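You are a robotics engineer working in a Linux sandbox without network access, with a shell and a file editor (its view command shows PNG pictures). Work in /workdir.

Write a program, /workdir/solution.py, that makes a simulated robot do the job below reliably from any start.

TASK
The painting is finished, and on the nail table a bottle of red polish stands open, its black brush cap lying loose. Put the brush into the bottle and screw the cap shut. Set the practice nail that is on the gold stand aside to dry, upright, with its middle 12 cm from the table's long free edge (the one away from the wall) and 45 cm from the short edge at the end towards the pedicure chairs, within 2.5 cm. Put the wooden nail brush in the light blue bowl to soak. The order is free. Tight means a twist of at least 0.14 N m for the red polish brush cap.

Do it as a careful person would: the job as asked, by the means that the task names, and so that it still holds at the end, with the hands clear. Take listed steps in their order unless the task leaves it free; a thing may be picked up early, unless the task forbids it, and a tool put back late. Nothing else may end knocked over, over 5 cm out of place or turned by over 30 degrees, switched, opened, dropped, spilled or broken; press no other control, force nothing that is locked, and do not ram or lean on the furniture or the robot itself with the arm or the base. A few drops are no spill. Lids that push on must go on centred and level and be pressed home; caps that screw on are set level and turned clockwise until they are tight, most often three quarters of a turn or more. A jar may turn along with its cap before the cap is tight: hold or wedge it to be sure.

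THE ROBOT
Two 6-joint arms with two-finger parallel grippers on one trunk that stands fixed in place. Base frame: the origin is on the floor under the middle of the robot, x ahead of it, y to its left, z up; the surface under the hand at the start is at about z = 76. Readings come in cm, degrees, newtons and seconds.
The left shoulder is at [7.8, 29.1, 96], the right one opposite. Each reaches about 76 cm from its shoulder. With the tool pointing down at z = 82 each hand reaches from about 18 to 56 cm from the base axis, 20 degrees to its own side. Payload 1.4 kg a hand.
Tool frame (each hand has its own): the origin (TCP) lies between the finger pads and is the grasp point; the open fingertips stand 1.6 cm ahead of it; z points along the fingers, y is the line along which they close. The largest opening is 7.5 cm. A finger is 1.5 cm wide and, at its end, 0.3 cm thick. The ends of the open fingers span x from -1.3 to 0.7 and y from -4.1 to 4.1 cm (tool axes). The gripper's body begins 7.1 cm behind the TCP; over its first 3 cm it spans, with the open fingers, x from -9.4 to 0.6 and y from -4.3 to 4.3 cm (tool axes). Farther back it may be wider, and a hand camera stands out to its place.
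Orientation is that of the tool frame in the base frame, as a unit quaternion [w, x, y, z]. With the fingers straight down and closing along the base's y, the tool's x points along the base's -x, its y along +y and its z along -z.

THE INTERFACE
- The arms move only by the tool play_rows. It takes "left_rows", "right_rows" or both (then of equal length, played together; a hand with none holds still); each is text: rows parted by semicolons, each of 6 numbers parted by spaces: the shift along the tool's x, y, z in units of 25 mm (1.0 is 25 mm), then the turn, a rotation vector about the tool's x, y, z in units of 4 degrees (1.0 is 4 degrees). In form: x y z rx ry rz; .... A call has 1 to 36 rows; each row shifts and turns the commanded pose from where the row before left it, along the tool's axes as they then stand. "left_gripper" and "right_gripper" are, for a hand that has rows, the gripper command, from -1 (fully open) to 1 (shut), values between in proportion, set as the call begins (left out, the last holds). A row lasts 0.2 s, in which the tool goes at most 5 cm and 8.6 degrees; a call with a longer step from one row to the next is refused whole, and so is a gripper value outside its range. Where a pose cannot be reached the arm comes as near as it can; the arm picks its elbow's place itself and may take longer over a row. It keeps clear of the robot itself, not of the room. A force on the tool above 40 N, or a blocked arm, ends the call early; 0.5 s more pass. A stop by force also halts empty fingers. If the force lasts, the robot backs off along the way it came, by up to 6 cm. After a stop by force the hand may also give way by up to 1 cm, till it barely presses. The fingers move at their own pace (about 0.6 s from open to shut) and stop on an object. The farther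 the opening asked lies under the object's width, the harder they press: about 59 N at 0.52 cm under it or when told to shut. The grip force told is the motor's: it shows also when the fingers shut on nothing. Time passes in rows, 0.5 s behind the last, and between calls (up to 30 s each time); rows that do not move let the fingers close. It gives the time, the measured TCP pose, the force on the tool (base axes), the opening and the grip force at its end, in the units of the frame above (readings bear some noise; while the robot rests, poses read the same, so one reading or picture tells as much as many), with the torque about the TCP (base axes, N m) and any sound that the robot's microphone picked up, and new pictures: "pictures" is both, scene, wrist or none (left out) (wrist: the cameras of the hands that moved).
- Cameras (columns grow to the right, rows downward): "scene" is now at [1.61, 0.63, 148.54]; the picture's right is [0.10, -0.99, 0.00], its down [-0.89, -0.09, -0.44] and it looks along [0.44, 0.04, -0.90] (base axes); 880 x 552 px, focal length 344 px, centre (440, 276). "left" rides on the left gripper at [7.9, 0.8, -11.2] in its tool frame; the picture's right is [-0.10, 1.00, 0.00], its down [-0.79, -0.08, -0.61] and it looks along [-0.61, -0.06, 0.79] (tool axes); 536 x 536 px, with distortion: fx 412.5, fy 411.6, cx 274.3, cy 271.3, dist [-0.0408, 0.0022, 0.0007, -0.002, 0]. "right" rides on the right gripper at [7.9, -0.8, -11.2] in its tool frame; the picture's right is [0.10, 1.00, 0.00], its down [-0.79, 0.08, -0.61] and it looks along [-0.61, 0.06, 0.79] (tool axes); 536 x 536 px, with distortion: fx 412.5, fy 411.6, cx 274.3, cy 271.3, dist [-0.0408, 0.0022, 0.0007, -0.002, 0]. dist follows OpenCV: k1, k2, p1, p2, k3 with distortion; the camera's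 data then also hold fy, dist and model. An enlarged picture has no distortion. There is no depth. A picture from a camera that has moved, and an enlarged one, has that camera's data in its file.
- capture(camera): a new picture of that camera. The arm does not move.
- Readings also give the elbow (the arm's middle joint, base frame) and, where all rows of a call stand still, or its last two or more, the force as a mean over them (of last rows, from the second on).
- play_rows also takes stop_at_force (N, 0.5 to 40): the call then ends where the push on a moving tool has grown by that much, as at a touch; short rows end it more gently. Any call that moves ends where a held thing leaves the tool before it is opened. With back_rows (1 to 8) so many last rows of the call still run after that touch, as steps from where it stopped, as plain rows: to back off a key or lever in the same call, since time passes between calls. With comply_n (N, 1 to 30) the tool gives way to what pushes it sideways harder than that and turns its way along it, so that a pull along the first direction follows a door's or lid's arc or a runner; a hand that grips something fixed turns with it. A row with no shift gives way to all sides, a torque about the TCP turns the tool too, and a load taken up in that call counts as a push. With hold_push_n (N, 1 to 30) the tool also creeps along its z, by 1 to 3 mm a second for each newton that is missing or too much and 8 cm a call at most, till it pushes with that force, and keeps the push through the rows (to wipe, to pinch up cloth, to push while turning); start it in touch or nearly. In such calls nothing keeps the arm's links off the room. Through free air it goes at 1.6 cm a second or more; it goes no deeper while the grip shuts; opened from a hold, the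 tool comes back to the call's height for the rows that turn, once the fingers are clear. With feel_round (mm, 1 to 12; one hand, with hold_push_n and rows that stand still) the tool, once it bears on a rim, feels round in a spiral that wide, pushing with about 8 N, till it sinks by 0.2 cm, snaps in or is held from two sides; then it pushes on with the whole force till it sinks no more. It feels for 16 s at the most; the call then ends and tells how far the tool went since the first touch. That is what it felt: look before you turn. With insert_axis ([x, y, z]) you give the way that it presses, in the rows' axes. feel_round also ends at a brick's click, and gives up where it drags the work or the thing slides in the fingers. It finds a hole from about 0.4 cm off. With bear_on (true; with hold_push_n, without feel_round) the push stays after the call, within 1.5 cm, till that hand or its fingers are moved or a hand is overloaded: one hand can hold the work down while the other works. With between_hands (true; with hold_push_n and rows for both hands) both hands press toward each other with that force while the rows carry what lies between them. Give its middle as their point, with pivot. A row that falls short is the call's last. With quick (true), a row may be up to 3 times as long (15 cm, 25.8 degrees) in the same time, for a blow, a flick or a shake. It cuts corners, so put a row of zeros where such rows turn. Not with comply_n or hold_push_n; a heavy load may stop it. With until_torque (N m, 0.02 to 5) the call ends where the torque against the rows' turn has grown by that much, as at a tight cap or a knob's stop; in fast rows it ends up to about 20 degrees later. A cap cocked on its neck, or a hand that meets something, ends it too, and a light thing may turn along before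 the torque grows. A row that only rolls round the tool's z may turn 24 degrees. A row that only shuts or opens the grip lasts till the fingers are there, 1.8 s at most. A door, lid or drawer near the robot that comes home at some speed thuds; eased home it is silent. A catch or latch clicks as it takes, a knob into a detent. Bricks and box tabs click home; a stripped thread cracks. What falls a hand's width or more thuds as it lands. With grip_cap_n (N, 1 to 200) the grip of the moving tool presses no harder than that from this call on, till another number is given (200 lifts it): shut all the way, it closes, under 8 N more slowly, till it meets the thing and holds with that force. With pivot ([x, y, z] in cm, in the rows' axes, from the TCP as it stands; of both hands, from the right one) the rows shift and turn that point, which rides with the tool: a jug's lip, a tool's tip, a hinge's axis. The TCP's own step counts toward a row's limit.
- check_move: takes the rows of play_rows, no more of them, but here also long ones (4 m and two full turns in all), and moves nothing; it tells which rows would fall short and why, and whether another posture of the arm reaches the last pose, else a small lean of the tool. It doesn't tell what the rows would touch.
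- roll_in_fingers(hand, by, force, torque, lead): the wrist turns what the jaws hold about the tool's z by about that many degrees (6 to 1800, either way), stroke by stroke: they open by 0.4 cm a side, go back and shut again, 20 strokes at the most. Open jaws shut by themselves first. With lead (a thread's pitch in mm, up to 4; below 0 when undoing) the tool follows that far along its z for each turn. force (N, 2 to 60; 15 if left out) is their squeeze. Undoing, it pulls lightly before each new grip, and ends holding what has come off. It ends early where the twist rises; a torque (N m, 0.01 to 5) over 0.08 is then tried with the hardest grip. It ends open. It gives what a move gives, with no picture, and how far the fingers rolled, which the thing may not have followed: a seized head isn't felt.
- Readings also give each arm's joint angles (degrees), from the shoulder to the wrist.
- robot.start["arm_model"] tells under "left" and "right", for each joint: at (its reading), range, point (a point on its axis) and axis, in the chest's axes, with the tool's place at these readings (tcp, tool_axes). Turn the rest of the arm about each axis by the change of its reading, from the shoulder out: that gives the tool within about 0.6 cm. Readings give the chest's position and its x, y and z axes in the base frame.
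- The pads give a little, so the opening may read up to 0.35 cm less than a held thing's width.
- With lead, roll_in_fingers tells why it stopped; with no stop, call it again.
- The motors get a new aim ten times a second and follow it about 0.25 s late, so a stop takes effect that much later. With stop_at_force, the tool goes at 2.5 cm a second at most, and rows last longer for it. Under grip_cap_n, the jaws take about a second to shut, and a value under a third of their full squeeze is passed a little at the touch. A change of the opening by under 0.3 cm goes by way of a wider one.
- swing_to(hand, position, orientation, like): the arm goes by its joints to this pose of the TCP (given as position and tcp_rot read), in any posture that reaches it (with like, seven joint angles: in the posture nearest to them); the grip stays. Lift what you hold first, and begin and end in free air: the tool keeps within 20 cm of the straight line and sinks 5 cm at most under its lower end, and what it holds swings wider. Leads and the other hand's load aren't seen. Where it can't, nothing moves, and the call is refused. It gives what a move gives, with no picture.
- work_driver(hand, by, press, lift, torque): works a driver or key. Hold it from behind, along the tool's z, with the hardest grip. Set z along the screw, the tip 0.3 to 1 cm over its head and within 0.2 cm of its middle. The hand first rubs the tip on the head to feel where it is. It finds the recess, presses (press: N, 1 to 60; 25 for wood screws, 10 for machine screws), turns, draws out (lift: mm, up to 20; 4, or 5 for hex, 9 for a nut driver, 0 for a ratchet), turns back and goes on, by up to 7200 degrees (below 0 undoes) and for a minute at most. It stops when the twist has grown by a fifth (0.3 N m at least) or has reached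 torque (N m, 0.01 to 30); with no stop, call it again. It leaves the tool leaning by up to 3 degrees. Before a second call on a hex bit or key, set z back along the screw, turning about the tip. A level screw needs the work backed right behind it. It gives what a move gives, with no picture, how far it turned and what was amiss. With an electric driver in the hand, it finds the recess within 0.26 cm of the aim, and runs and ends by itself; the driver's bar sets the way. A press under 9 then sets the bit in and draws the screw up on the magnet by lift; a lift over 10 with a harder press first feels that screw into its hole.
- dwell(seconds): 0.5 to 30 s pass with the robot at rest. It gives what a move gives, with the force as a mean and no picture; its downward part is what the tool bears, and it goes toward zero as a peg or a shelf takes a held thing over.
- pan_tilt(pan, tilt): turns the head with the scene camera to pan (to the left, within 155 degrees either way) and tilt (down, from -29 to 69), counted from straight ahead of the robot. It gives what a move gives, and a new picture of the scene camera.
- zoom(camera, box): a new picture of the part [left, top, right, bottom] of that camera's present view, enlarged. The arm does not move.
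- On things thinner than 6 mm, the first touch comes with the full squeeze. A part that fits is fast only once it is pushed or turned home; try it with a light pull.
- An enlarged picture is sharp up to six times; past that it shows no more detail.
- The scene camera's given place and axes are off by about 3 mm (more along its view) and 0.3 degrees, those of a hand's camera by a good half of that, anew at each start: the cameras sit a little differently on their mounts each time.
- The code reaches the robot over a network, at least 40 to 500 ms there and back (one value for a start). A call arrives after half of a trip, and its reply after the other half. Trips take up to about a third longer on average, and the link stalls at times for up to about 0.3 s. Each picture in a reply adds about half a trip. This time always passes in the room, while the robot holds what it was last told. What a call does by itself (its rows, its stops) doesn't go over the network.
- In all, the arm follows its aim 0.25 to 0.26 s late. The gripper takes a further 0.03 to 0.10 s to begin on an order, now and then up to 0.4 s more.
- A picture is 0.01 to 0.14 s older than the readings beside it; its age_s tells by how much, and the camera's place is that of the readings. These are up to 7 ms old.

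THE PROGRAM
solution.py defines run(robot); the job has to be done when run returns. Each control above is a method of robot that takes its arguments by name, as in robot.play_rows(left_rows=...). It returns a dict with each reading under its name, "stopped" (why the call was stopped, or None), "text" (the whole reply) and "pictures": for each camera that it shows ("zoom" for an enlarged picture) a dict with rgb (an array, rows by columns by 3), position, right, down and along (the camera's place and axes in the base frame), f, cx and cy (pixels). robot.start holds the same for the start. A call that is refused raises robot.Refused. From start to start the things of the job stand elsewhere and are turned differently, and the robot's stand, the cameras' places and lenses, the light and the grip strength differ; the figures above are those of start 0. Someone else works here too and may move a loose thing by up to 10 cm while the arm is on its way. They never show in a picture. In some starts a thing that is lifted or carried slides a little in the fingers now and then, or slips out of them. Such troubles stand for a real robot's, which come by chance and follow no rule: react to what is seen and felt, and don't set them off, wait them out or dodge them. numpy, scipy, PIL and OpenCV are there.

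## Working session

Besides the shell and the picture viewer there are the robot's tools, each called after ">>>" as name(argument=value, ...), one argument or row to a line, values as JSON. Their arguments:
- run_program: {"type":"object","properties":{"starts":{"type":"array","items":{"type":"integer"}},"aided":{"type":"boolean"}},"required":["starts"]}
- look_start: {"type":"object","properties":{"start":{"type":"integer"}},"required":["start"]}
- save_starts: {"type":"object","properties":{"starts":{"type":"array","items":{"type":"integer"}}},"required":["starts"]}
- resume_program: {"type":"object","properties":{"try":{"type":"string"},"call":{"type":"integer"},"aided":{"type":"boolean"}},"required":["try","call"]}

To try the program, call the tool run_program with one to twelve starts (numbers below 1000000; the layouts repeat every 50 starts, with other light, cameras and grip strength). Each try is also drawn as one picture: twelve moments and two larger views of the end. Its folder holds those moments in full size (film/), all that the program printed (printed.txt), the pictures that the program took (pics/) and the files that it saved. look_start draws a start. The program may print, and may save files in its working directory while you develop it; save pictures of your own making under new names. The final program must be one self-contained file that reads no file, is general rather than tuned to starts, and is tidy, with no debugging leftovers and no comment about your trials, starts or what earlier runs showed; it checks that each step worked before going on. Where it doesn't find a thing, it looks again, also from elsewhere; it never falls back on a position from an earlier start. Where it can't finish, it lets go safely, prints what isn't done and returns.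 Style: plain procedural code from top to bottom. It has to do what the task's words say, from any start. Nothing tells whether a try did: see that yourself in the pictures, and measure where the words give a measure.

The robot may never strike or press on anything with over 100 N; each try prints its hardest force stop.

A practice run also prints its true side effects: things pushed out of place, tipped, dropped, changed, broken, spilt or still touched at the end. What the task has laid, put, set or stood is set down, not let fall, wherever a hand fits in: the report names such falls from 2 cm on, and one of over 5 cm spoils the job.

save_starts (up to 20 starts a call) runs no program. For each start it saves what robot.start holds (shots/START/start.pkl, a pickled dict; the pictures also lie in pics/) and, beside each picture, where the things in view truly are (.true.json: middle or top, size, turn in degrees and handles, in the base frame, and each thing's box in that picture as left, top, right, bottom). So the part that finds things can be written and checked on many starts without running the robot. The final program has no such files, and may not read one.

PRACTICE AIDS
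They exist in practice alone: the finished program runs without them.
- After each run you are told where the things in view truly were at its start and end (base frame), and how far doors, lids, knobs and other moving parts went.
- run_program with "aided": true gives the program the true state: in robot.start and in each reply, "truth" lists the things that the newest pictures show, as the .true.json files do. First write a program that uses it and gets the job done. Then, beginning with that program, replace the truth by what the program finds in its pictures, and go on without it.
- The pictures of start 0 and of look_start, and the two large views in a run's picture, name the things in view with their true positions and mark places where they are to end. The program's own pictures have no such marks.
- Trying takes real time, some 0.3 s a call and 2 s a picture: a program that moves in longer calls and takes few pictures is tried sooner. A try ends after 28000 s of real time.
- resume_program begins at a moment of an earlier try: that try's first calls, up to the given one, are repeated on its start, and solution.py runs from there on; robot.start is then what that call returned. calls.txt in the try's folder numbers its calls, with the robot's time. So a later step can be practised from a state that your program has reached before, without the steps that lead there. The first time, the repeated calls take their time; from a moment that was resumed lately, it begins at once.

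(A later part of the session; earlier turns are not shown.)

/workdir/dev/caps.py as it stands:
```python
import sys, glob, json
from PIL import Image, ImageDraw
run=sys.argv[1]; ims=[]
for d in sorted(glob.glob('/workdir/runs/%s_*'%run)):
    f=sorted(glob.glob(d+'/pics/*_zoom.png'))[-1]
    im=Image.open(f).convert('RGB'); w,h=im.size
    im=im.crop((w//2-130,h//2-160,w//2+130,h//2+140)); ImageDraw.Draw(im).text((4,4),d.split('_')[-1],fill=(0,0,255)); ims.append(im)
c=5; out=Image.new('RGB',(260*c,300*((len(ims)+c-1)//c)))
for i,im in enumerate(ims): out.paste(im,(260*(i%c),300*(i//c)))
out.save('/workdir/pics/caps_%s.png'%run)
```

>>> run_program(
  starts=[4005,4006,4009,4014,4018,4022,4027,4029,4044,4045,4046,4050],
)

```text
start 4005: the program ran to its end; ended at 554 s after 356 calls; force stops 0; side effects: none; picture: runs/074_start4005/film.png
truly, at the start (base frame, cm): red polish middle [54.9, 0.3, 78.4], turned 145.0 degrees; practice nail on the gold stand middle [52.3, -15.5, 77.3], turned -108.0 degrees; nail table top [70.5, -7.5, 76.0], turned 0.0 degrees; nail brush middle [65.8, 21.5, 77.7], turned 166.0 degrees; soak bowl middle [39.7, -22.6, 78.8], turned -80.0 degrees; red polish brush cap middle [50.3, -10.1, 77.1], turned 0.0 degrees; pink polish brush cap middle [65.0, 0.0, 80.2], turned -90.0 degrees; pink polish middle [65.0, 0.0, 78.4], turned -90.0 degrees
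truly, at the end (base frame, cm): red polish middle [55.2, -0.4, 78.4], turned 115.0 degrees; practice nail on the gold stand middle [45.5, 21.2, 77.3], turned -3.0 degrees; nail table top [70.5, -7.5, 76.0], turned 0.0 degrees; nail brush middle [39.7, -23.0, 79.3], turned 128.0 degrees; soak bowl middle [39.7, -22.6, 78.8], turned -80.0 degrees
truly, parts that move: nail lamp key slides from 0 (shut) to 2 (open) mm: -0 at the start, -0 to -0 on the way, -0 at the end
The cap is tight after 380 degrees, at 0.56 N m.
All three jobs are done.

start 4006: the program ran to its end; ended at 523 s after 362 calls; force stops 0; side effects: none; picture: runs/074_start4006/film.png
truly, at the start (base frame, cm): red polish middle [56.8, 7.6, 78.4], turned -80.0 degrees; practice nail on the gold stand middle [52.8, -2.1, 77.3], turned -52.0 degrees; nail table top [65.5, -7.5, 76.0], turned 0.0 degrees; nail brush middle [65.8, 21.4, 77.7], turned 53.0 degrees; soak bowl middle [46.4, -20.4, 78.8], turned 59.0 degrees; red polish brush cap middle [45.3, -10.1, 77.1], turned 0.0 degrees; pink polish brush cap middle [60.0, 0.0, 80.2], turned -90.0 degrees; pink polish middle [60.0, 0.0, 78.4], turned -90.0 degrees; coral polish brush cap middle [66.0, -7.0, 80.2], turned -70.0 degrees; practice nail on the grey stand middle [59.7, -23.5, 77.3], turned 0.0 degrees
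truly, at the end (base frame, cm): red polish middle [57.1, 6.8, 78.4], turned -64.0 degrees; practice nail on the gold stand middle [40.5, 20.2, 77.3], turned -54.0 degrees; nail table top [65.5, -7.5, 76.0], turned 0.0 degrees; nail brush middle [46.5, -20.8, 79.3], turned -61.0 degrees; soak bowl middle [46.4, -20.4, 78.8], turned 59.0 degrees
truly, parts that move: nail lamp key slides from 0 (shut) to 2 (open) mm: -0 at the start, -0 to -0 on the way, -0 at the end
The cap is tight after 370 degrees, at 0.65 N m.
All three jobs are done.

start 4009: the program ran to its end; ended at 495 s after 343 calls; force stops 0; side effects: none; picture: runs/074_start4009/film.png
truly, at the start (base frame, cm): red polish middle [32.6, -6.7, 78.4], turned -180.0 degrees; practice nail on the gold stand middle [61.7, -2.5, 77.3], turned -70.0 degrees; nail table top [60.5, -12.5, 76.0], turned 0.0 degrees; nail brush middle [58.8, 4.3, 77.7], turned -166.0 degrees; soak bowl middle [35.3, -24.4, 78.8], turned -131.0 degrees; red polish brush cap middle [40.3, -15.1, 77.1], turned 0.0 degrees; pink polish brush cap middle [55.0, -5.0, 80.2], turned -90.0 degrees; pink polish middle [55.0, -5.0, 78.4], turned -90.0 degrees; coral polish brush cap middle [61.0, -12.0, 80.2], turned -70.0 degrees; practice nail on the grey stand middle [54.7, -28.5, 77.3], turned 0.0 degrees; coral polish middle [61.0, -12.0, 78.4], turned -70.0 degrees; practice nail on the black stand middle [55.9, -36.0, 77.3], turned 0.0 degrees; practice nail on the green stand middle [65.0, -25.0, 77.3], turned 0.0 degrees
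truly, at the end (base frame, cm): red polish middle [33.5, -6.5, 78.4], turned -148.0 degrees; practice nail on the gold stand middle [34.9, 15.4, 77.3], turned -103.0 degrees; nail table top [60.5, -12.5, 76.0], turned 0.0 degrees; nail brush middle [35.4, -24.6, 79.4], turned 124.0 degrees; soak bowl middle [35.3, -24.4, 78.8], turned -131.0 degrees
truly, parts that move: nail lamp key slides from 0 (shut) to 2 (open) mm: -0 at the start, -0 to -0 on the way, -0 at the end
The cap is tight after 372 degrees, at 0.70 N m.
All three jobs are done.

start 4014: the program ran to its end; ended at 768 s after 523 calls; force stops 0; side effects: none; picture: runs/074_start4014/film.png
truly, at the start (base frame, cm): red polish middle [54.6, 4.6, 78.4], turned 93.0 degrees; practice nail on the gold stand middle [62.9, -16.3, 77.3], turned 0.0 degrees; nail table top [65.5, -7.5, 76.0], turned 0.0 degrees; nail brush middle [65.9, 15.6, 77.7], turned 50.0 degrees; soak bowl middle [45.6, -18.9, 78.8], turned -112.0 degrees; red polish brush cap middle [45.0, -8.5, 77.1], turned 1.0 degrees; pink polish brush cap middle [60.0, 0.0, 80.2], turned -90.0 degrees; practice nail on the grey stand middle [59.7, -23.5, 77.3], turned 0.0 degrees; pink polish middle [60.0, 0.0, 78.4], turned -90.0 degrees; coral polish brush cap middle [66.0, -7.0, 80.2], turned -70.0 degrees; coral polish middle [66.0, -7.0, 78.4], turned -70.0 degrees; practice nail on the black stand middle [60.9, -31.0, 77.3], turned 0.0 degrees
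truly, at the end (base frame, cm): red polish middle [53.6, 4.7, 78.4], turned 41.0 degrees; practice nail on the gold stand middle [40.1, 20.4, 77.3], turned 74.0 degrees; nail table top [65.5, -7.5, 76.0], turned 0.0 degrees; nail brush middle [45.8, -19.0, 79.3], turned -35.0 degrees; soak bowl middle [45.6, -18.9, 78.8], turned -112.0 degrees
truly, parts that move: nail lamp key slides from 0 (shut) to 2 (open) mm: -0 at the start, -0 to -0 on the way, -0 at the end
Setback in screwing the red polish shut: the cap does not go down on the bottle.
The cap is tight after 382 degrees, at 0.59 N m.
All three jobs are done.

start 4018: the program ran to its end; ended at 562 s after 343 calls; force stops 0; side effects: none; picture: runs/074_start4018/film.png
truly, at the start (base frame, cm): red polish middle [38.8, 14.0, 78.4], turned -101.0 degrees; practice nail on the gold stand middle [54.0, -5.4, 77.3], turned 58.0 degrees; nail table top [65.5, -7.5, 76.0], turned 0.0 degrees; nail brush middle [61.8, 25.5, 77.7], turned -121.0 degrees; soak bowl middle [44.1, -18.7, 78.8], turned -148.0 degrees; red polish brush cap middle [45.4, -6.1, 77.1], turned -1.0 degrees; pink polish brush cap middle [60.0, 0.0, 80.2], turned -90.0 degrees; pink polish middle [60.0, 0.0, 78.4], turned -90.0 degrees; coral polish brush cap middle [66.0, -7.0, 80.2], turned -70.0 degrees; practice nail on the grey stand middle [59.7, -23.5, 77.3], turned 0.0 degrees
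truly, at the end (base frame, cm): red polish middle [38.8, 13.9, 78.4], turned -100.0 degrees; practice nail on the gold stand middle [39.6, 20.1, 77.3], turned -44.0 degrees; nail table top [65.5, -7.5, 76.0], turned 0.0 degrees; nail brush middle [44.3, -18.7, 79.4], turned 129.0 degrees; soak bowl middle [44.1, -18.7, 78.8], turned -148.0 degrees
truly, parts that move: nail lamp key slides from 0 (shut) to 2 (open) mm: -0 at the start, -0 to -0 on the way, -0 at the end; massage lotion pump slides from 0 (shut) to 13 (open) mm: -0 at the start, -0 to -0 on the way, -0 at the end
The cap is tight after 372 degrees, at 0.79 N m.
Setback in putting the nail brush in the bowl: the left arm stopped short (stopped in row 8 (left hand): the held thing left the tool).
Setback in putting the nail brush in the bowl: the brush is no longer where it was.
Setback in setting the practice nail aside: the left arm stopped short (stopped in row 14 (left hand): the held thing left the tool).
All three jobs are done.

start 4022: the program ran to its end; ended at 565 s after 299 calls; force stops 0; side effects: none; picture: runs/074_start4022/film.png
truly, at the start (base frame, cm): red polish middle [41.1, 11.1, 78.4], turned 80.0 degrees; practice nail on the gold stand middle [57.3, -1.7, 77.3], turned 166.0 degrees; nail table top [65.5, -2.5, 76.0], turned 0.0 degrees; nail brush middle [63.9, 26.8, 77.7], turned -158.0 degrees; soak bowl middle [44.6, -18.2, 78.8], turned -124.0 degrees; red polish brush cap middle [45.3, -5.1, 77.1], turned 0.0 degrees; pink polish brush cap middle [60.0, 5.0, 80.2], turned -90.0 degrees; pink polish middle [60.0, 5.0, 78.4], turned -90.0 degrees; practice nail on the grey stand middle [59.7, -18.5, 77.3], turned 0.0 degrees; coral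 polish brush cap middle [66.0, -2.0, 80.2], turned -70.0 degrees
truly, at the end (base frame, cm): red polish middle [41.8, 10.4, 78.4], turned 80.0 degrees; practice nail on the gold stand middle [39.5, 25.3, 77.3], turned -149.0 degrees; nail table top [65.5, -2.5, 76.0], turned 0.0 degrees; nail brush middle [44.8, -18.3, 79.4], turned 130.0 degrees; soak bowl middle [44.6, -18.2, 78.8], turned -124.0 degrees
truly, parts that move: nail lamp key slides from 0 (shut) to 2 (open) mm: -0 at the start, -0 to -0 on the way, -0 at the end
The cap is tight after 365 degrees, at 0.58 N m.
All three jobs are done.

start 4027: the program ran to its end; ended at 577 s after 387 calls; force stops 0; side effects: none; picture: runs/074_start4027/film.png
truly, at the start (base frame, cm): red polish middle [54.4, 0.4, 78.4], turned -94.0 degrees; practice nail on the gold stand middle [62.0, -19.1, 77.3], turned -59.0 degrees; nail table top [65.5, -12.5, 76.0], turned 0.0 degrees; nail brush middle [49.3, 17.7, 77.7], turned -178.0 degrees; soak bowl middle [41.2, -25.2, 78.8], turned -37.0 degrees; red polish brush cap middle [45.3, -15.1, 77.1], turned 0.0 degrees; pink polish brush cap middle [60.0, -5.0, 80.2], turned -90.0 degrees; pink polish middle [60.0, -5.0, 78.4], turned -90.0 degrees; practice nail on the grey stand middle [59.7, -28.5, 77.3], turned 0.0 degrees; coral polish brush cap middle [66.0, -12.0, 80.2], turned -70.0 degrees; coral polish middle [66.0, -12.0, 78.4], turned -70.0 degrees; practice nail on the black stand middle [60.9, -36.0, 77.3], turned 0.0 degrees
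truly, at the end (base frame, cm): red polish middle [55.6, 0.4, 78.4], turned -110.0 degrees; practice nail on the gold stand middle [40.2, 14.9, 77.3], turned -74.0 degrees; nail table top [65.5, -12.5, 76.0], turned 0.0 degrees; nail brush middle [41.1, -25.3, 79.4], turned 101.0 degrees; soak bowl middle [41.2, -25.2, 78.8], turned -37.0 degrees
truly, parts that move: nail lamp key slides from 0 (shut) to 2 (open) mm: -0 at the start, -0 to -0 on the way, -0 at the end
The cap is tight after 380 degrees, at 0.66 N m.
All three jobs are done.

start 4029: the program ran to its end; ended at 644 s after 364 calls; force stops 0; side effects: none; picture: runs/074_start4029/film.png
truly, at the start (base frame, cm): red polish middle [49.5, 12.0, 78.4], turned 73.0 degrees; practice nail on the gold stand middle [57.0, -15.4, 77.3], turned 97.0 degrees; nail table top [60.5, -7.5, 76.0], turned 0.0 degrees; nail brush middle [48.5, 25.3, 77.7], turned -29.0 degrees; soak bowl middle [35.3, -19.6, 78.8], turned 119.0 degrees; red polish brush cap middle [40.3, -10.1, 77.1], turned 0.0 degrees; pink polish brush cap middle [55.0, 0.0, 80.2], turned -90.0 degrees; pink polish middle [55.0, 0.0, 78.4], turned -90.0 degrees; coral polish brush cap middle [61.0, -7.0, 80.2], turned -70.0 degrees; coral polish middle [61.0, -7.0, 78.4], turned -70.0 degrees; practice nail on the black stand middle [55.9, -31.0, 77.3], turned 0.0 degrees
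truly, at the end (base frame, cm): red polish middle [49.9, 12.6, 78.4], turned 134.0 degrees; practice nail on the gold stand middle [34.8, 20.3, 77.3], turned 86.0 degrees; nail table top [60.5, -7.5, 76.0], turned 0.0 degrees; nail brush middle [35.5, -19.7, 79.4], turned -59.0 degrees; soak bowl middle [35.3, -19.6, 78.8], turned 119.0 degrees
truly, parts that move: nail lamp key slides from 0 (shut) to 2 (open) mm: -0 at the start, -0 to -0 on the way, -0 at the end
The cap is tight after 367 degrees, at 0.62 N m.
Setback in putting the nail brush in the bowl: the left arm stopped short (stopped in row 9 (left hand): the held thing left the tool).
All three jobs are done.

start 4044: the program ran to its end; ended at 591 s after 384 calls; force stops 0; side effects: none; picture: runs/074_start4044/film.png
truly, at the start (base frame, cm): red polish middle [38.0, 7.2, 78.4], turned 11.0 degrees; practice nail on the gold stand middle [49.8, 4.3, 77.3], turned 91.0 degrees; nail table top [60.5, -2.5, 76.0], turned 0.0 degrees; nail brush middle [49.1, 21.9, 77.7], turned -71.0 degrees; soak bowl middle [34.0, -10.4, 78.8], turned 90.0 degrees; red polish brush cap middle [40.9, -6.0, 77.1], turned 16.0 degrees; pink polish brush cap middle [55.0, 5.0, 80.2], turned -90.0 degrees; pink polish middle [55.0, 5.0, 78.4], turned -90.0 degrees; practice nail on the grey stand middle [54.7, -18.5, 77.3], turned 0.0 degrees; coral polish brush cap middle [61.0, -2.0, 80.2], turned -70.0 degrees; coral polish middle [61.0, -2.0, 78.4], turned -70.0 degrees; practice nail on the black stand middle [55.9, -26.0, 77.3], turned 0.0 degrees
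truly, at the end (base frame, cm): red polish middle [38.9, 7.6, 78.4], turned 7.0 degrees; practice nail on the gold stand middle [35.0, 24.9, 77.3], turned 123.0 degrees; nail table top [60.5, -2.5, 76.0], turned 0.0 degrees; nail brush middle [31.6, -12.1, 79.4], turned 19.0 degrees; soak bowl middle [31.4, -12.2, 78.8], turned 93.0 degrees
truly, parts that move: nail lamp key slides from 0 (shut) to 2 (open) mm: -0 at the start, -0 to -0 on the way, -0 at the end; sanitiser spray trigger turns from 0 (shut) to 20 (open) degrees: -0 at the start, -0 to -0 on the way, -0 at the end
The cap is tight after 377 degrees, at 0.64 N m.
All three jobs are done.

start 4045: the program ran to its end; ended at 564 s after 316 calls; force stops 0; side effects: none; picture: runs/074_start4045/film.png
truly, at the start (base frame, cm): red polish middle [37.1, 1.6, 78.4], turned -31.0 degrees; practice nail on the gold stand middle [48.9, -9.9, 77.3], turned 40.0 degrees; nail table top [60.5, -12.5, 76.0], turned 0.0 degrees; nail brush middle [49.0, 3.5, 77.7], turned 59.0 degrees; soak bowl middle [39.9, -25.6, 78.8], turned 42.0 degrees; red polish brush cap middle [40.3, -15.1, 77.1], turned 0.0 degrees; pink polish brush cap middle [55.0, -5.0, 80.2], turned -90.0 degrees; pink polish middle [55.0, -5.0, 78.4], turned -90.0 degrees; practice nail on the grey stand middle [54.7, -28.5, 77.3], turned 0.0 degrees; coral polish brush cap middle [61.0, -12.0, 80.2], turned -70.0 degrees; coral polish middle [61.0, -12.0, 78.4], turned -70.0 degrees; practice nail on the green stand middle [65.0, -25.0, 77.3], turned 0.0 degrees
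truly, at the end (base frame, cm): red polish middle [38.0, 2.4, 78.4], turned -31.0 degrees; practice nail on the gold stand middle [35.6, 15.3, 77.3], turned -39.0 degrees; nail table top [60.5, -12.5, 76.0], turned 0.0 degrees; nail brush middle [39.9, -25.7, 79.4], turned -1.0 degrees; soak bowl middle [39.9, -25.6, 78.8], turned 42.0 degrees
truly, parts that move: nail lamp key slides from 0 (shut) to 2 (open) mm: -0 at the start, -0 to -0 on the way, -0 at the end; massage lotion pump slides from 0 (shut) to 13 (open) mm: -0 at the start, -0 to -0 on the way, -0 at the end
The cap is tight after 372 degrees, at 0.64 N m.
Setback in setting the practice nail aside: the stand is no longer where it was.
All three jobs are done.

start 4046: the program ran to its end; ended at 587 s after 402 calls; force stops 0; side effects: none; picture: runs/074_start4046/film.png
truly, at the start (base frame, cm): red polish middle [66.4, 1.5, 78.4], turned -103.0 degrees; practice nail on the gold stand middle [57.9, -7.9, 77.3], turned -39.0 degrees; nail table top [70.5, -12.5, 76.0], turned 0.0 degrees; nail brush middle [57.4, 13.0, 77.7], turned 85.0 degrees; soak bowl middle [42.7, -32.5, 78.8], turned 96.0 degrees; red polish brush cap middle [50.3, -15.1, 77.1], turned 0.0 degrees; pink polish brush cap middle [65.0, -5.0, 80.2], turned -90.0 degrees; pink polish middle [65.0, -5.0, 78.4], turned -90.0 degrees; coral polish brush cap middle [71.0, -12.0, 80.2], turned -70.0 degrees
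truly, at the end (base frame, cm): red polish middle [67.4, 1.6, 78.4], turned -127.0 degrees; practice nail on the gold stand middle [45.1, 14.6, 77.3], turned 21.0 degrees; nail table top [70.5, -12.5, 76.0], turned 0.0 degrees; nail brush middle [42.8, -32.6, 79.4], turned 29.0 degrees; soak bowl middle [42.7, -32.5, 78.8], turned 96.0 degrees
truly, parts that move: nail lamp key slides from 0 (shut) to 2 (open) mm: -0 at the start, -0 to -0 on the way, -0 at the end
The cap is tight after 385 degrees, at 0.56 N m.
All three jobs are done.

start 4050: the program ran to its end; ended at 573 s after 361 calls; force stops 0; side effects: none; picture: runs/074_start4050/film.png
truly, at the start (base frame, cm): red polish middle [37.4, 3.0, 78.4], turned -71.0 degrees; practice nail on the gold stand middle [60.5, -12.4, 77.3], turned 7.0 degrees; nail table top [65.5, -2.5, 76.0], turned 0.0 degrees; nail brush middle [57.6, 18.0, 77.7], turned 130.0 degrees; soak bowl middle [45.2, -13.1, 78.8], turned -115.0 degrees; red polish brush cap middle [44.6, -2.1, 77.1], turned 3.0 degrees; pink polish brush cap middle [60.0, 5.0, 80.2], turned -90.0 degrees; pink polish middle [60.0, 5.0, 78.4], turned -90.0 degrees; practice nail on the grey stand middle [59.7, -18.5, 77.3], turned 0.0 degrees; coral polish brush cap middle [66.0, -2.0, 80.2], turned -70.0 degrees
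truly, at the end (base frame, cm): red polish middle [37.5, 2.6, 78.4], turned -82.0 degrees; practice nail on the gold stand middle [40.4, 25.2, 77.3], turned 96.0 degrees; nail table top [65.5, -2.5, 76.0], turned 0.0 degrees; nail brush middle [39.8, -12.2, 79.3], turned 126.0 degrees; soak bowl middle [39.6, -11.9, 78.8], turned -120.0 degrees
truly, parts that move: nail lamp key slides from 0 (shut) to 2 (open) mm: -0 at the start, -0 to -0 on the way, -0 at the end
Setback in screwing the red polish shut: the bowl is no longer where it was.
The cap is tight after 377 degrees, at 0.60 N m.
All three jobs are done.
```

```bash
cd /workdir && python3 dev/caps.py 074
```

```text
(no output)
```

View /workdir/pics/caps_074.png

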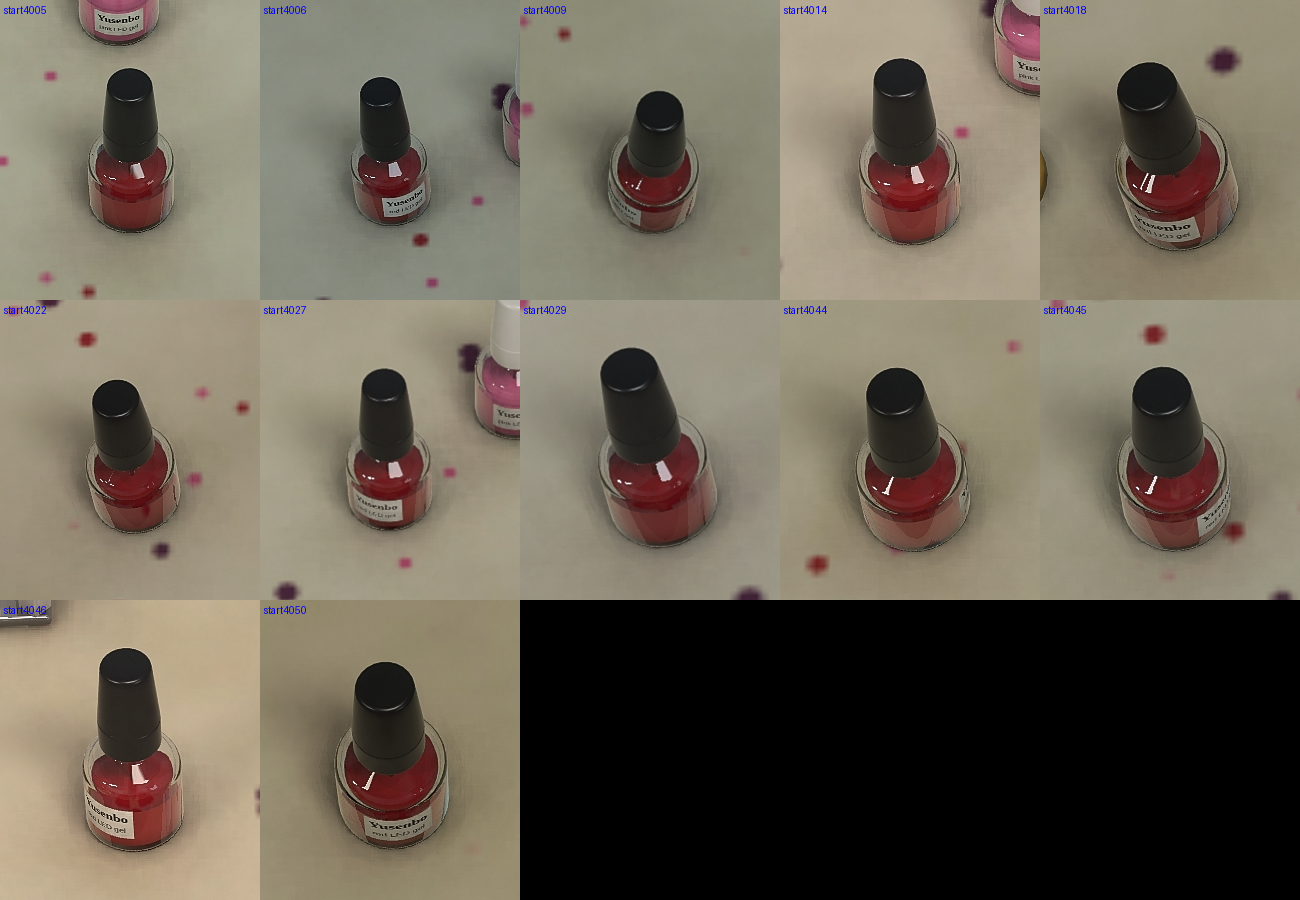

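>>> run_program(
  starts=[4001,4002,4003,4004,4007,4008,4010,4012,4013,4015,4016,4094],
)

```text
start 4001: the program ran to its end; ended at 757 s after 420 calls; force stops 0; side effects: none; picture: runs/075_start4001/film.png
truly, at the start (base frame, cm): red polish middle [62.4, 10.9, 78.4], turned -159.0 degrees; practice nail on the gold stand middle [58.3, -10.1, 77.3], turned 89.0 degrees; nail table top [70.5, -7.5, 76.0], turned 0.0 degrees; nail brush middle [69.9, 18.5, 77.7], turned -20.0 degrees; soak bowl middle [51.5, -28.6, 78.8], turned 16.0 degrees; red polish brush cap middle [50.3, -10.1, 77.1], turned 0.0 degrees; pink polish brush cap middle [65.0, 0.0, 80.2], turned -90.0 degrees; practice nail on the grey stand middle [64.7, -23.5, 77.3], turned 0.0 degrees; pink polish middle [65.0, 0.0, 78.4], turned -90.0 degrees; coral polish brush cap middle [71.0, -7.0, 80.2], turned -70.0 degrees
truly, at the end (base frame, cm): red polish middle [63.5, 11.0, 78.4], turned -147.0 degrees; practice nail on the gold stand middle [45.3, 19.9, 77.3], turned 138.0 degrees; nail table top [70.5, -7.5, 76.0], turned 0.0 degrees; nail brush middle [51.5, -28.5, 79.3], turned -125.0 degrees; soak bowl middle [51.5, -28.6, 78.8], turned 16.0 degrees
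truly, parts that move: nail lamp key slides from 0 (shut) to 2 (open) mm: -0 at the start, -0 to -0 on the way, -0 at the end
The cap is tight after 365 degrees, at 0.84 N m.
Setback in screwing the red polish shut: the capped bottle is not where it was seen.
Setback in putting the nail brush in the bowl: the brush is no longer where it was.
All three jobs are done.

start 4002: the program ran to its end; ended at 614 s after 414 calls; force stops 0; side effects: none; picture: runs/075_start4002/film.png
truly, at the start (base frame, cm): red polish middle [49.2, 1.9, 78.4], turned 147.0 degrees; practice nail on the gold stand middle [61.5, -0.4, 77.3], turned -43.0 degrees; nail table top [60.5, -7.5, 76.0], turned 0.0 degrees; nail brush middle [57.7, 14.5, 77.7], turned -51.0 degrees; soak bowl middle [40.8, -26.8, 78.8], turned 148.0 degrees; red polish brush cap middle [40.3, -10.1, 77.1], turned 0.0 degrees; pink polish brush cap middle [55.0, 0.0, 80.2], turned -90.0 degrees; practice nail on the grey stand middle [54.7, -23.5, 77.3], turned 0.0 degrees; pink polish middle [55.0, 0.0, 78.4], turned -90.0 degrees; coral polish brush cap middle [61.0, -7.0, 80.2], turned -70.0 degrees; coral polish middle [61.0, -7.0, 78.4], turned -70.0 degrees; practice nail on the green stand middle [65.0, -20.0, 77.3], turned 0.0 degrees; nail lamp key middle [71.0, 20.0, 85.9], slid to -0.0 (shut 0.0, open 0.2)
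truly, at the end (base frame, cm): red polish middle [50.3, 2.4, 78.4], turned 163.0 degrees; practice nail on the gold stand middle [35.2, 20.5, 77.3], turned 70.0 degrees; nail table top [60.5, -7.5, 76.0], turned 0.0 degrees; nail brush middle [40.8, -26.9, 79.4], turned -10.0 degrees; soak bowl middle [40.8, -26.8, 78.8], turned 148.0 degrees
truly, parts that move: nail lamp key slides from 0 (shut) to 2 (open) mm: -0 at the start, -0 to -0 on the way, -0 at the end
The cap is tight after 387 degrees, at 0.59 N m.
Setback in putting the nail brush in the bowl: the brush is no longer where it was.
All three jobs are done.

start 4003: the program ran to its end; ended at 594 s after 384 calls; force stops 0; side effects: none; picture: runs/075_start4003/film.png
truly, at the start (base frame, cm): red polish middle [64.9, 0.7, 78.4], turned -19.0 degrees; practice nail on the gold stand middle [61.5, -23.1, 77.3], turned 98.0 degrees; nail table top [70.5, -12.5, 76.0], turned 0.0 degrees; nail brush middle [68.1, 12.7, 77.7], turned -91.0 degrees; soak bowl middle [47.7, -38.1, 78.8], turned 21.0 degrees; red polish brush cap middle [50.3, -15.1, 77.1], turned 0.0 degrees; pink polish brush cap middle [65.0, -5.0, 80.2], turned -90.0 degrees; pink polish middle [65.0, -5.0, 78.4], turned -90.0 degrees; practice nail on the grey stand middle [64.7, -28.5, 77.3], turned 0.0 degrees
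truly, at the end (base frame, cm): red polish middle [65.3, 0.4, 78.4], turned -24.0 degrees; practice nail on the gold stand middle [44.8, 14.7, 77.3], turned 171.0 degrees; nail table top [70.5, -12.5, 76.0], turned 0.0 degrees; nail brush middle [47.8, -38.0, 79.4], turned -132.0 degrees; soak bowl middle [47.7, -38.1, 78.8], turned 21.0 degrees
truly, parts that move: nail lamp key slides from 0 (shut) to 2 (open) mm: -0 at the start, -0 to -0 on the way, -0 at the end
The cap is tight after 385 degrees, at 0.62 N m.
Setback in putting the nail brush in the bowl: the brush is no longer where it was.
All three jobs are done.

start 4004: the program ran to its end; ended at 526 s after 320 calls; force stops 0; side effects: none; picture: runs/075_start4004/film.png
truly, at the start (base frame, cm): red polish middle [47.0, 18.9, 78.4], turned -62.0 degrees; practice nail on the gold stand middle [55.1, -4.6, 77.3], turned 89.0 degrees; nail table top [65.5, -7.5, 76.0], turned 0.0 degrees; nail brush middle [59.3, 26.5, 77.7], turned 113.0 degrees; soak bowl middle [43.1, -23.0, 78.8], turned 28.0 degrees; red polish brush cap middle [45.3, -10.1, 77.1], turned 0.0 degrees; pink polish brush cap middle [60.0, 0.0, 80.2], turned -90.0 degrees; pink polish middle [60.0, 0.0, 78.4], turned -90.0 degrees; coral polish brush cap middle [66.0, -7.0, 80.2], turned -70.0 degrees; practice nail on the grey stand middle [59.7, -23.5, 77.3], turned 0.0 degrees
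truly, at the end (base frame, cm): red polish middle [47.4, 19.5, 78.4], turned -68.0 degrees; practice nail on the gold stand middle [40.0, 20.3, 77.3], turned 101.0 degrees; nail table top [65.5, -7.5, 76.0], turned 0.0 degrees; nail brush middle [43.4, -23.7, 79.3], turned 131.0 degrees; soak bowl middle [43.2, -23.2, 78.8], turned 29.0 degrees
truly, parts that move: nail lamp key slides from 0 (shut) to 2 (open) mm: -0 at the start, -0 to -0 on the way, -0 at the end; massage lotion pump slides from 0 (shut) to 13 (open) mm: -0 at the start, -0 to -0 on the way, -0 at the end
The cap is tight after 372 degrees, at 0.61 N m.
All three jobs are done.

start 4007: the program ran to its end; ended at 642 s after 342 calls; force stops 0; side effects: none; picture: runs/075_start4007/film.png
truly, at the start (base frame, cm): red polish middle [50.7, 9.4, 78.4], turned -10.0 degrees; practice nail on the gold stand middle [52.0, -15.4, 77.3], turned -176.0 degrees; nail table top [65.5, -7.5, 76.0], turned 0.0 degrees; nail brush middle [58.5, 24.3, 77.7], turned 171.0 degrees; soak bowl middle [42.2, -34.6, 78.8], turned -91.0 degrees; red polish brush cap middle [45.3, -10.1, 77.1], turned 0.0 degrees; pink polish brush cap middle [60.0, 0.0, 80.2], turned -90.0 degrees; pink polish middle [60.0, 0.0, 78.4], turned -90.0 degrees; practice nail on the grey stand middle [59.7, -23.5, 77.3], turned 0.0 degrees; coral polish brush cap middle [66.0, -7.0, 80.2], turned -70.0 degrees
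truly, at the end (base frame, cm): red polish middle [51.5, 9.9, 78.4], turned 45.0 degrees; practice nail on the gold stand middle [39.9, 20.1, 77.3], turned -114.0 degrees; nail table top [65.5, -7.5, 76.0], turned 0.0 degrees; nail brush middle [42.3, -34.5, 79.3], turned 0.0 degrees; soak bowl middle [42.2, -34.6, 78.8], turned -91.0 degrees
truly, parts that move: nail lamp key slides from 0 (shut) to 2 (open) mm: -0 at the start, -0 to -0 on the way, -0 at the end; massage lotion pump slides from 0 (shut) to 13 (open) mm: -0 at the start, -0 to -0 on the way, -0 at the end
The cap is tight after 365 degrees, at 0.63 N m.
All three jobs are done.

start 4008: the program ran to its end; ended at 718 s after 478 calls; force stops 0; side effects: none; picture: runs/075_start4008/film.png
truly, at the start (base frame, cm): red polish middle [52.5, 18.5, 78.4], turned 43.0 degrees; practice nail on the gold stand middle [59.1, -0.2, 77.3], turned -30.0 degrees; nail table top [70.5, -2.5, 76.0], turned 0.0 degrees; nail brush middle [67.0, 13.9, 77.7], turned -11.0 degrees; soak bowl middle [49.6, -22.9, 78.8], turned 27.0 degrees; red polish brush cap middle [50.3, -5.1, 77.1], turned 0.0 degrees; pink polish brush cap middle [65.0, 5.0, 80.2], turned -90.0 degrees; pink polish middle [65.0, 5.0, 78.4], turned -90.0 degrees
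truly, at the end (base frame, cm): red polish middle [52.6, 19.2, 78.4], turned 63.0 degrees; practice nail on the gold stand middle [45.3, 24.5, 77.3], turned -30.0 degrees; nail table top [70.5, -2.5, 76.0], turned 0.0 degrees; nail brush middle [49.7, -22.8, 79.4], turned -134.0 degrees; soak bowl middle [49.6, -22.9, 78.8], turned 27.0 degrees
truly, parts that move: nail lamp key slides from 0 (shut) to 2 (open) mm: -0 at the start, -0 to -0 on the way, -0 at the end
Setback in screwing the red polish shut: the right arm stopped short (stopped in row 3 (right hand): the held thing left the tool).
The cap is tight after 435 degrees, at 0.60 N m.
Setback in putting the nail brush in the bowl: the left arm stopped short (stopped in row 10 (left hand): the held thing left the tool).
All three jobs are done.

start 4010: the program ran to its end; ended at 512 s after 323 calls; force stops 0; side effects: none; picture: runs/075_start4010/film.png
truly, at the start (base frame, cm): red polish middle [38.2, 6.8, 78.4], turned -157.0 degrees; practice nail on the gold stand middle [46.5, -6.1, 77.3], turned 38.0 degrees; nail table top [60.5, -2.5, 76.0], turned 0.0 degrees; nail brush middle [64.4, 9.3, 77.7], turned 14.0 degrees; soak bowl middle [32.0, -15.6, 78.8], turned 127.0 degrees; red polish brush cap middle [40.3, -5.1, 77.1], turned 0.0 degrees; pink polish brush cap middle [55.0, 5.0, 80.2], turned -90.0 degrees; pink polish middle [55.0, 5.0, 78.4], turned -90.0 degrees; coral polish brush cap middle [61.0, -2.0, 80.2], turned -70.0 degrees; practice nail on the grey stand middle [54.7, -18.5, 77.3], turned 0.0 degrees; coral polish middle [61.0, -2.0, 78.4], turned -70.0 degrees; practice nail on the black stand middle [55.9, -26.0, 77.3], turned 0.0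 degrees
truly, at the end (base frame, cm): red polish middle [38.8, 6.3, 78.4], turned -155.0 degrees; practice nail on the gold stand middle [35.3, 24.9, 77.3], turned 169.0 degrees; nail table top [60.5, -2.5, 76.0], turned 0.0 degrees; nail brush middle [39.4, -15.8, 79.4], turned -78.0 degrees; soak bowl middle [39.5, -15.9, 78.8], turned 127.0 degrees
truly, parts that move: nail lamp key slides from 0 (shut) to 2 (open) mm: -0 at the start, -0 to -0 on the way, -0 at the end
Setback in screwing the red polish shut: the bowl is no longer where it was.
The cap is tight after 365 degrees, at 0.63 N m.
All three jobs are done.

start 4012: the program ran to its end; ended at 526 s after 351 calls; force stops 0; side effects: none; picture: runs/075_start4012/film.png
truly, at the start (base frame, cm): red polish middle [50.6, -4.5, 78.4], turned -13.0 degrees; practice nail on the gold stand middle [64.0, -15.0, 77.3], turned -123.0 degrees; nail table top [70.5, -12.5, 76.0], turned 0.0 degrees; nail brush middle [61.3, 3.0, 77.7], turned -42.0 degrees; soak bowl middle [48.6, -34.2, 78.8], turned 102.0 degrees; red polish brush cap middle [50.3, -15.1, 77.1], turned 0.0 degrees; pink polish brush cap middle [65.0, -5.0, 80.2], turned -90.0 degrees; pink polish middle [65.0, -5.0, 78.4], turned -90.0 degrees; practice nail on the grey stand middle [64.7, -28.5, 77.3], turned 0.0 degrees
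truly, at the end (base frame, cm): red polish middle [50.3, -3.9, 78.4], turned -13.0 degrees; practice nail on the gold stand middle [45.2, 14.9, 77.3], turned -173.0 degrees; nail table top [70.5, -12.5, 76.0], turned 0.0 degrees; nail brush middle [48.8, -34.2, 79.4], turned -58.0 degrees; soak bowl middle [48.6, -34.2, 78.8], turned 102.0 degrees
truly, parts that move: nail lamp key slides from 0 (shut) to 2 (open) mm: -0 at the start, -0 to -0 on the way, -0 at the end
The cap is tight after 372 degrees, at 0.61 N m.
Setback in setting the practice nail aside: the stand is no longer where it was.
All three jobs are done.

start 4013: the program ran to its end; ended at 510 s after 314 calls; force stops 0; side effects: none; picture: runs/075_start4013/film.png
truly, at the start (base frame, cm): red polish middle [38.9, 2.1, 78.4], turned -89.0 degrees; practice nail on the gold stand middle [53.8, 4.6, 77.3], turned -178.0 degrees; nail table top [65.5, -2.5, 76.0], turned 0.0 degrees; nail brush middle [65.8, 22.8, 77.7], turned 140.0 degrees; soak bowl middle [42.7, -20.9, 78.8], turned -55.0 degrees; red polish brush cap middle [45.3, -5.1, 77.1], turned 0.0 degrees; pink polish brush cap middle [60.0, 5.0, 80.2], turned -90.0 degrees; pink polish middle [60.0, 5.0, 78.4], turned -90.0 degrees; practice nail on the grey stand middle [59.7, -18.5, 77.3], turned 0.0 degrees; coral polish brush cap middle [66.0, -2.0, 80.2], turned -70.0 degrees
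truly, at the end (base frame, cm): red polish middle [39.9, 1.6, 78.4], turned -91.0 degrees; practice nail on the gold stand middle [39.6, 24.9, 77.3], turned -164.0 degrees; nail table top [65.5, -2.5, 76.0], turned 0.0 degrees; nail brush middle [42.5, -20.9, 79.4], turned 118.0 degrees; soak bowl middle [42.7, -20.9, 78.8], turned -55.0 degrees
truly, parts that move: nail lamp key slides from 0 (shut) to 2 (open) mm: -0 at the start, -0 to -0 on the way, -0 at the end
The cap is tight after 372 degrees, at 0.56 N m.
All three jobs are done.

start 4015: the program ran to its end; ended at 573 s after 315 calls; force stops 0; side effects: none; picture: runs/075_start4015/film.png
truly, at the start (base frame, cm): red polish middle [33.2, 7.1, 78.4], turned -2.0 degrees; practice nail on the gold stand middle [60.7, -13.1, 77.3], turned -66.0 degrees; nail table top [65.5, -7.5, 76.0], turned 0.0 degrees; nail brush middle [60.4, 8.3, 77.7], turned 36.0 degrees; soak bowl middle [40.0, -22.6, 78.8], turned -153.0 degrees; red polish brush cap middle [45.3, -10.1, 77.1], turned 0.0 degrees; pink polish brush cap middle [60.0, 0.0, 80.2], turned -90.0 degrees; pink polish middle [60.0, 0.0, 78.4], turned -90.0 degrees; practice nail on the grey stand middle [59.7, -23.5, 77.3], turned 0.0 degrees; coral polish brush cap middle [66.0, -7.0, 80.2], turned -70.0 degrees
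truly, at the end (base frame, cm): red polish middle [33.4, 6.5, 78.4], turned -2.0 degrees; practice nail on the gold stand middle [39.8, 20.7, 77.3], turned -83.0 degrees; nail table top [65.5, -7.5, 76.0], turned 0.0 degrees; nail brush middle [39.9, -22.5, 79.4], turned -15.0 degrees; soak bowl middle [40.0, -22.6, 78.8], turned -153.0 degrees
truly, parts that move: nail lamp key slides from 0 (shut) to 2 (open) mm: -0 at the start, -0 to -0 on the way, -0 at the end
The cap is tight after 365 degrees, at 0.72 N m.
All three jobs are done.

start 4016: the program ran to its end; ended at 606 s after 344 calls; force stops 0; side effects: none; picture: runs/075_start4016/film.png
truly, at the start (base frame, cm): red polish middle [54.8, 7.3, 78.4], turned 68.0 degrees; practice nail on the gold stand middle [62.3, -8.1, 77.3], turned 144.0 degrees; nail table top [70.5, -2.5, 76.0], turned 0.0 degrees; nail brush middle [62.2, 33.1, 77.7], turned 4.0 degrees; soak bowl middle [42.3, -17.1, 78.8], turned 42.0 degrees; red polish brush cap middle [50.3, -5.1, 77.1], turned 0.0 degrees; pink polish brush cap middle [65.0, 5.0, 80.2], turned -90.0 degrees; pink polish middle [65.0, 5.0, 78.4], turned -90.0 degrees
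truly, at the end (base frame, cm): red polish middle [55.5, 7.0, 78.4], turned 64.0 degrees; practice nail on the gold stand middle [45.1, 24.9, 77.3], turned -141.0 degrees; nail table top [70.5, -2.5, 76.0], turned 0.0 degrees; nail brush middle [42.3, -17.2, 79.4], turned -18.0 degrees; soak bowl middle [42.3, -17.1, 78.8], turned 42.0 degrees
truly, parts that move: nail lamp key slides from 0 (shut) to 2 (open) mm: -0 at the start, -0 to -0 on the way, -0 at the end; massage lotion pump slides from 0 (shut) to 13 (open) mm: -0 at the start, -0 to -0 on the way, -0 at the end
The cap is tight after 367 degrees, at 0.60 N m.
All three jobs are done.

start 4094: the program ran to its end; ended at 601 s after 348 calls; force stops 0; side effects: none; picture: runs/075_start4094/film.png
truly, at the start (base frame, cm): red polish middle [38.0, 7.2, 78.4], turned 11.0 degrees; practice nail on the gold stand middle [49.8, 4.3, 77.3], turned 91.0 degrees; nail table top [60.5, -2.5, 76.0], turned 0.0 degrees; nail brush middle [49.1, 21.9, 77.7], turned -71.0 degrees; soak bowl middle [34.0, -10.4, 78.8], turned 90.0 degrees; red polish brush cap middle [40.9, -6.0, 77.1], turned 16.0 degrees; pink polish brush cap middle [55.0, 5.0, 80.2], turned -90.0 degrees; pink polish middle [55.0, 5.0, 78.4], turned -90.0 degrees; coral polish brush cap middle [61.0, -2.0, 80.2], turned -70.0 degrees; practice nail on the grey stand middle [54.7, -18.5, 77.3], turned 0.0 degrees; coral polish middle [61.0, -2.0, 78.4], turned -70.0 degrees; practice nail on the black stand middle [55.9, -26.0, 77.3], turned 0.0 degrees
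truly, at the end (base frame, cm): red polish middle [38.5, 6.8, 78.4], turned 8.0 degrees; practice nail on the gold stand middle [35.0, 24.6, 77.3], turned 121.0 degrees; nail table top [60.5, -2.5, 76.0], turned 0.0 degrees; nail brush middle [31.8, -12.6, 79.3], turned -73.0 degrees; soak bowl middle [31.8, -12.2, 78.8], turned 95.0 degrees
truly, parts that move: nail lamp key slides from 0 (shut) to 2 (open) mm: -0 at the start, -0 to -0 on the way, -0 at the end; sanitiser spray trigger turns from 0 (shut) to 20 (open) degrees: -0 at the start, -0 to -0 on the way, -0 at the end
The cap is tight after 367 degrees, at 0.61 N m.
All three jobs are done.
```

```bash
cd /workdir && python3 dev/caps.py 075
```

```text
(no output)
```

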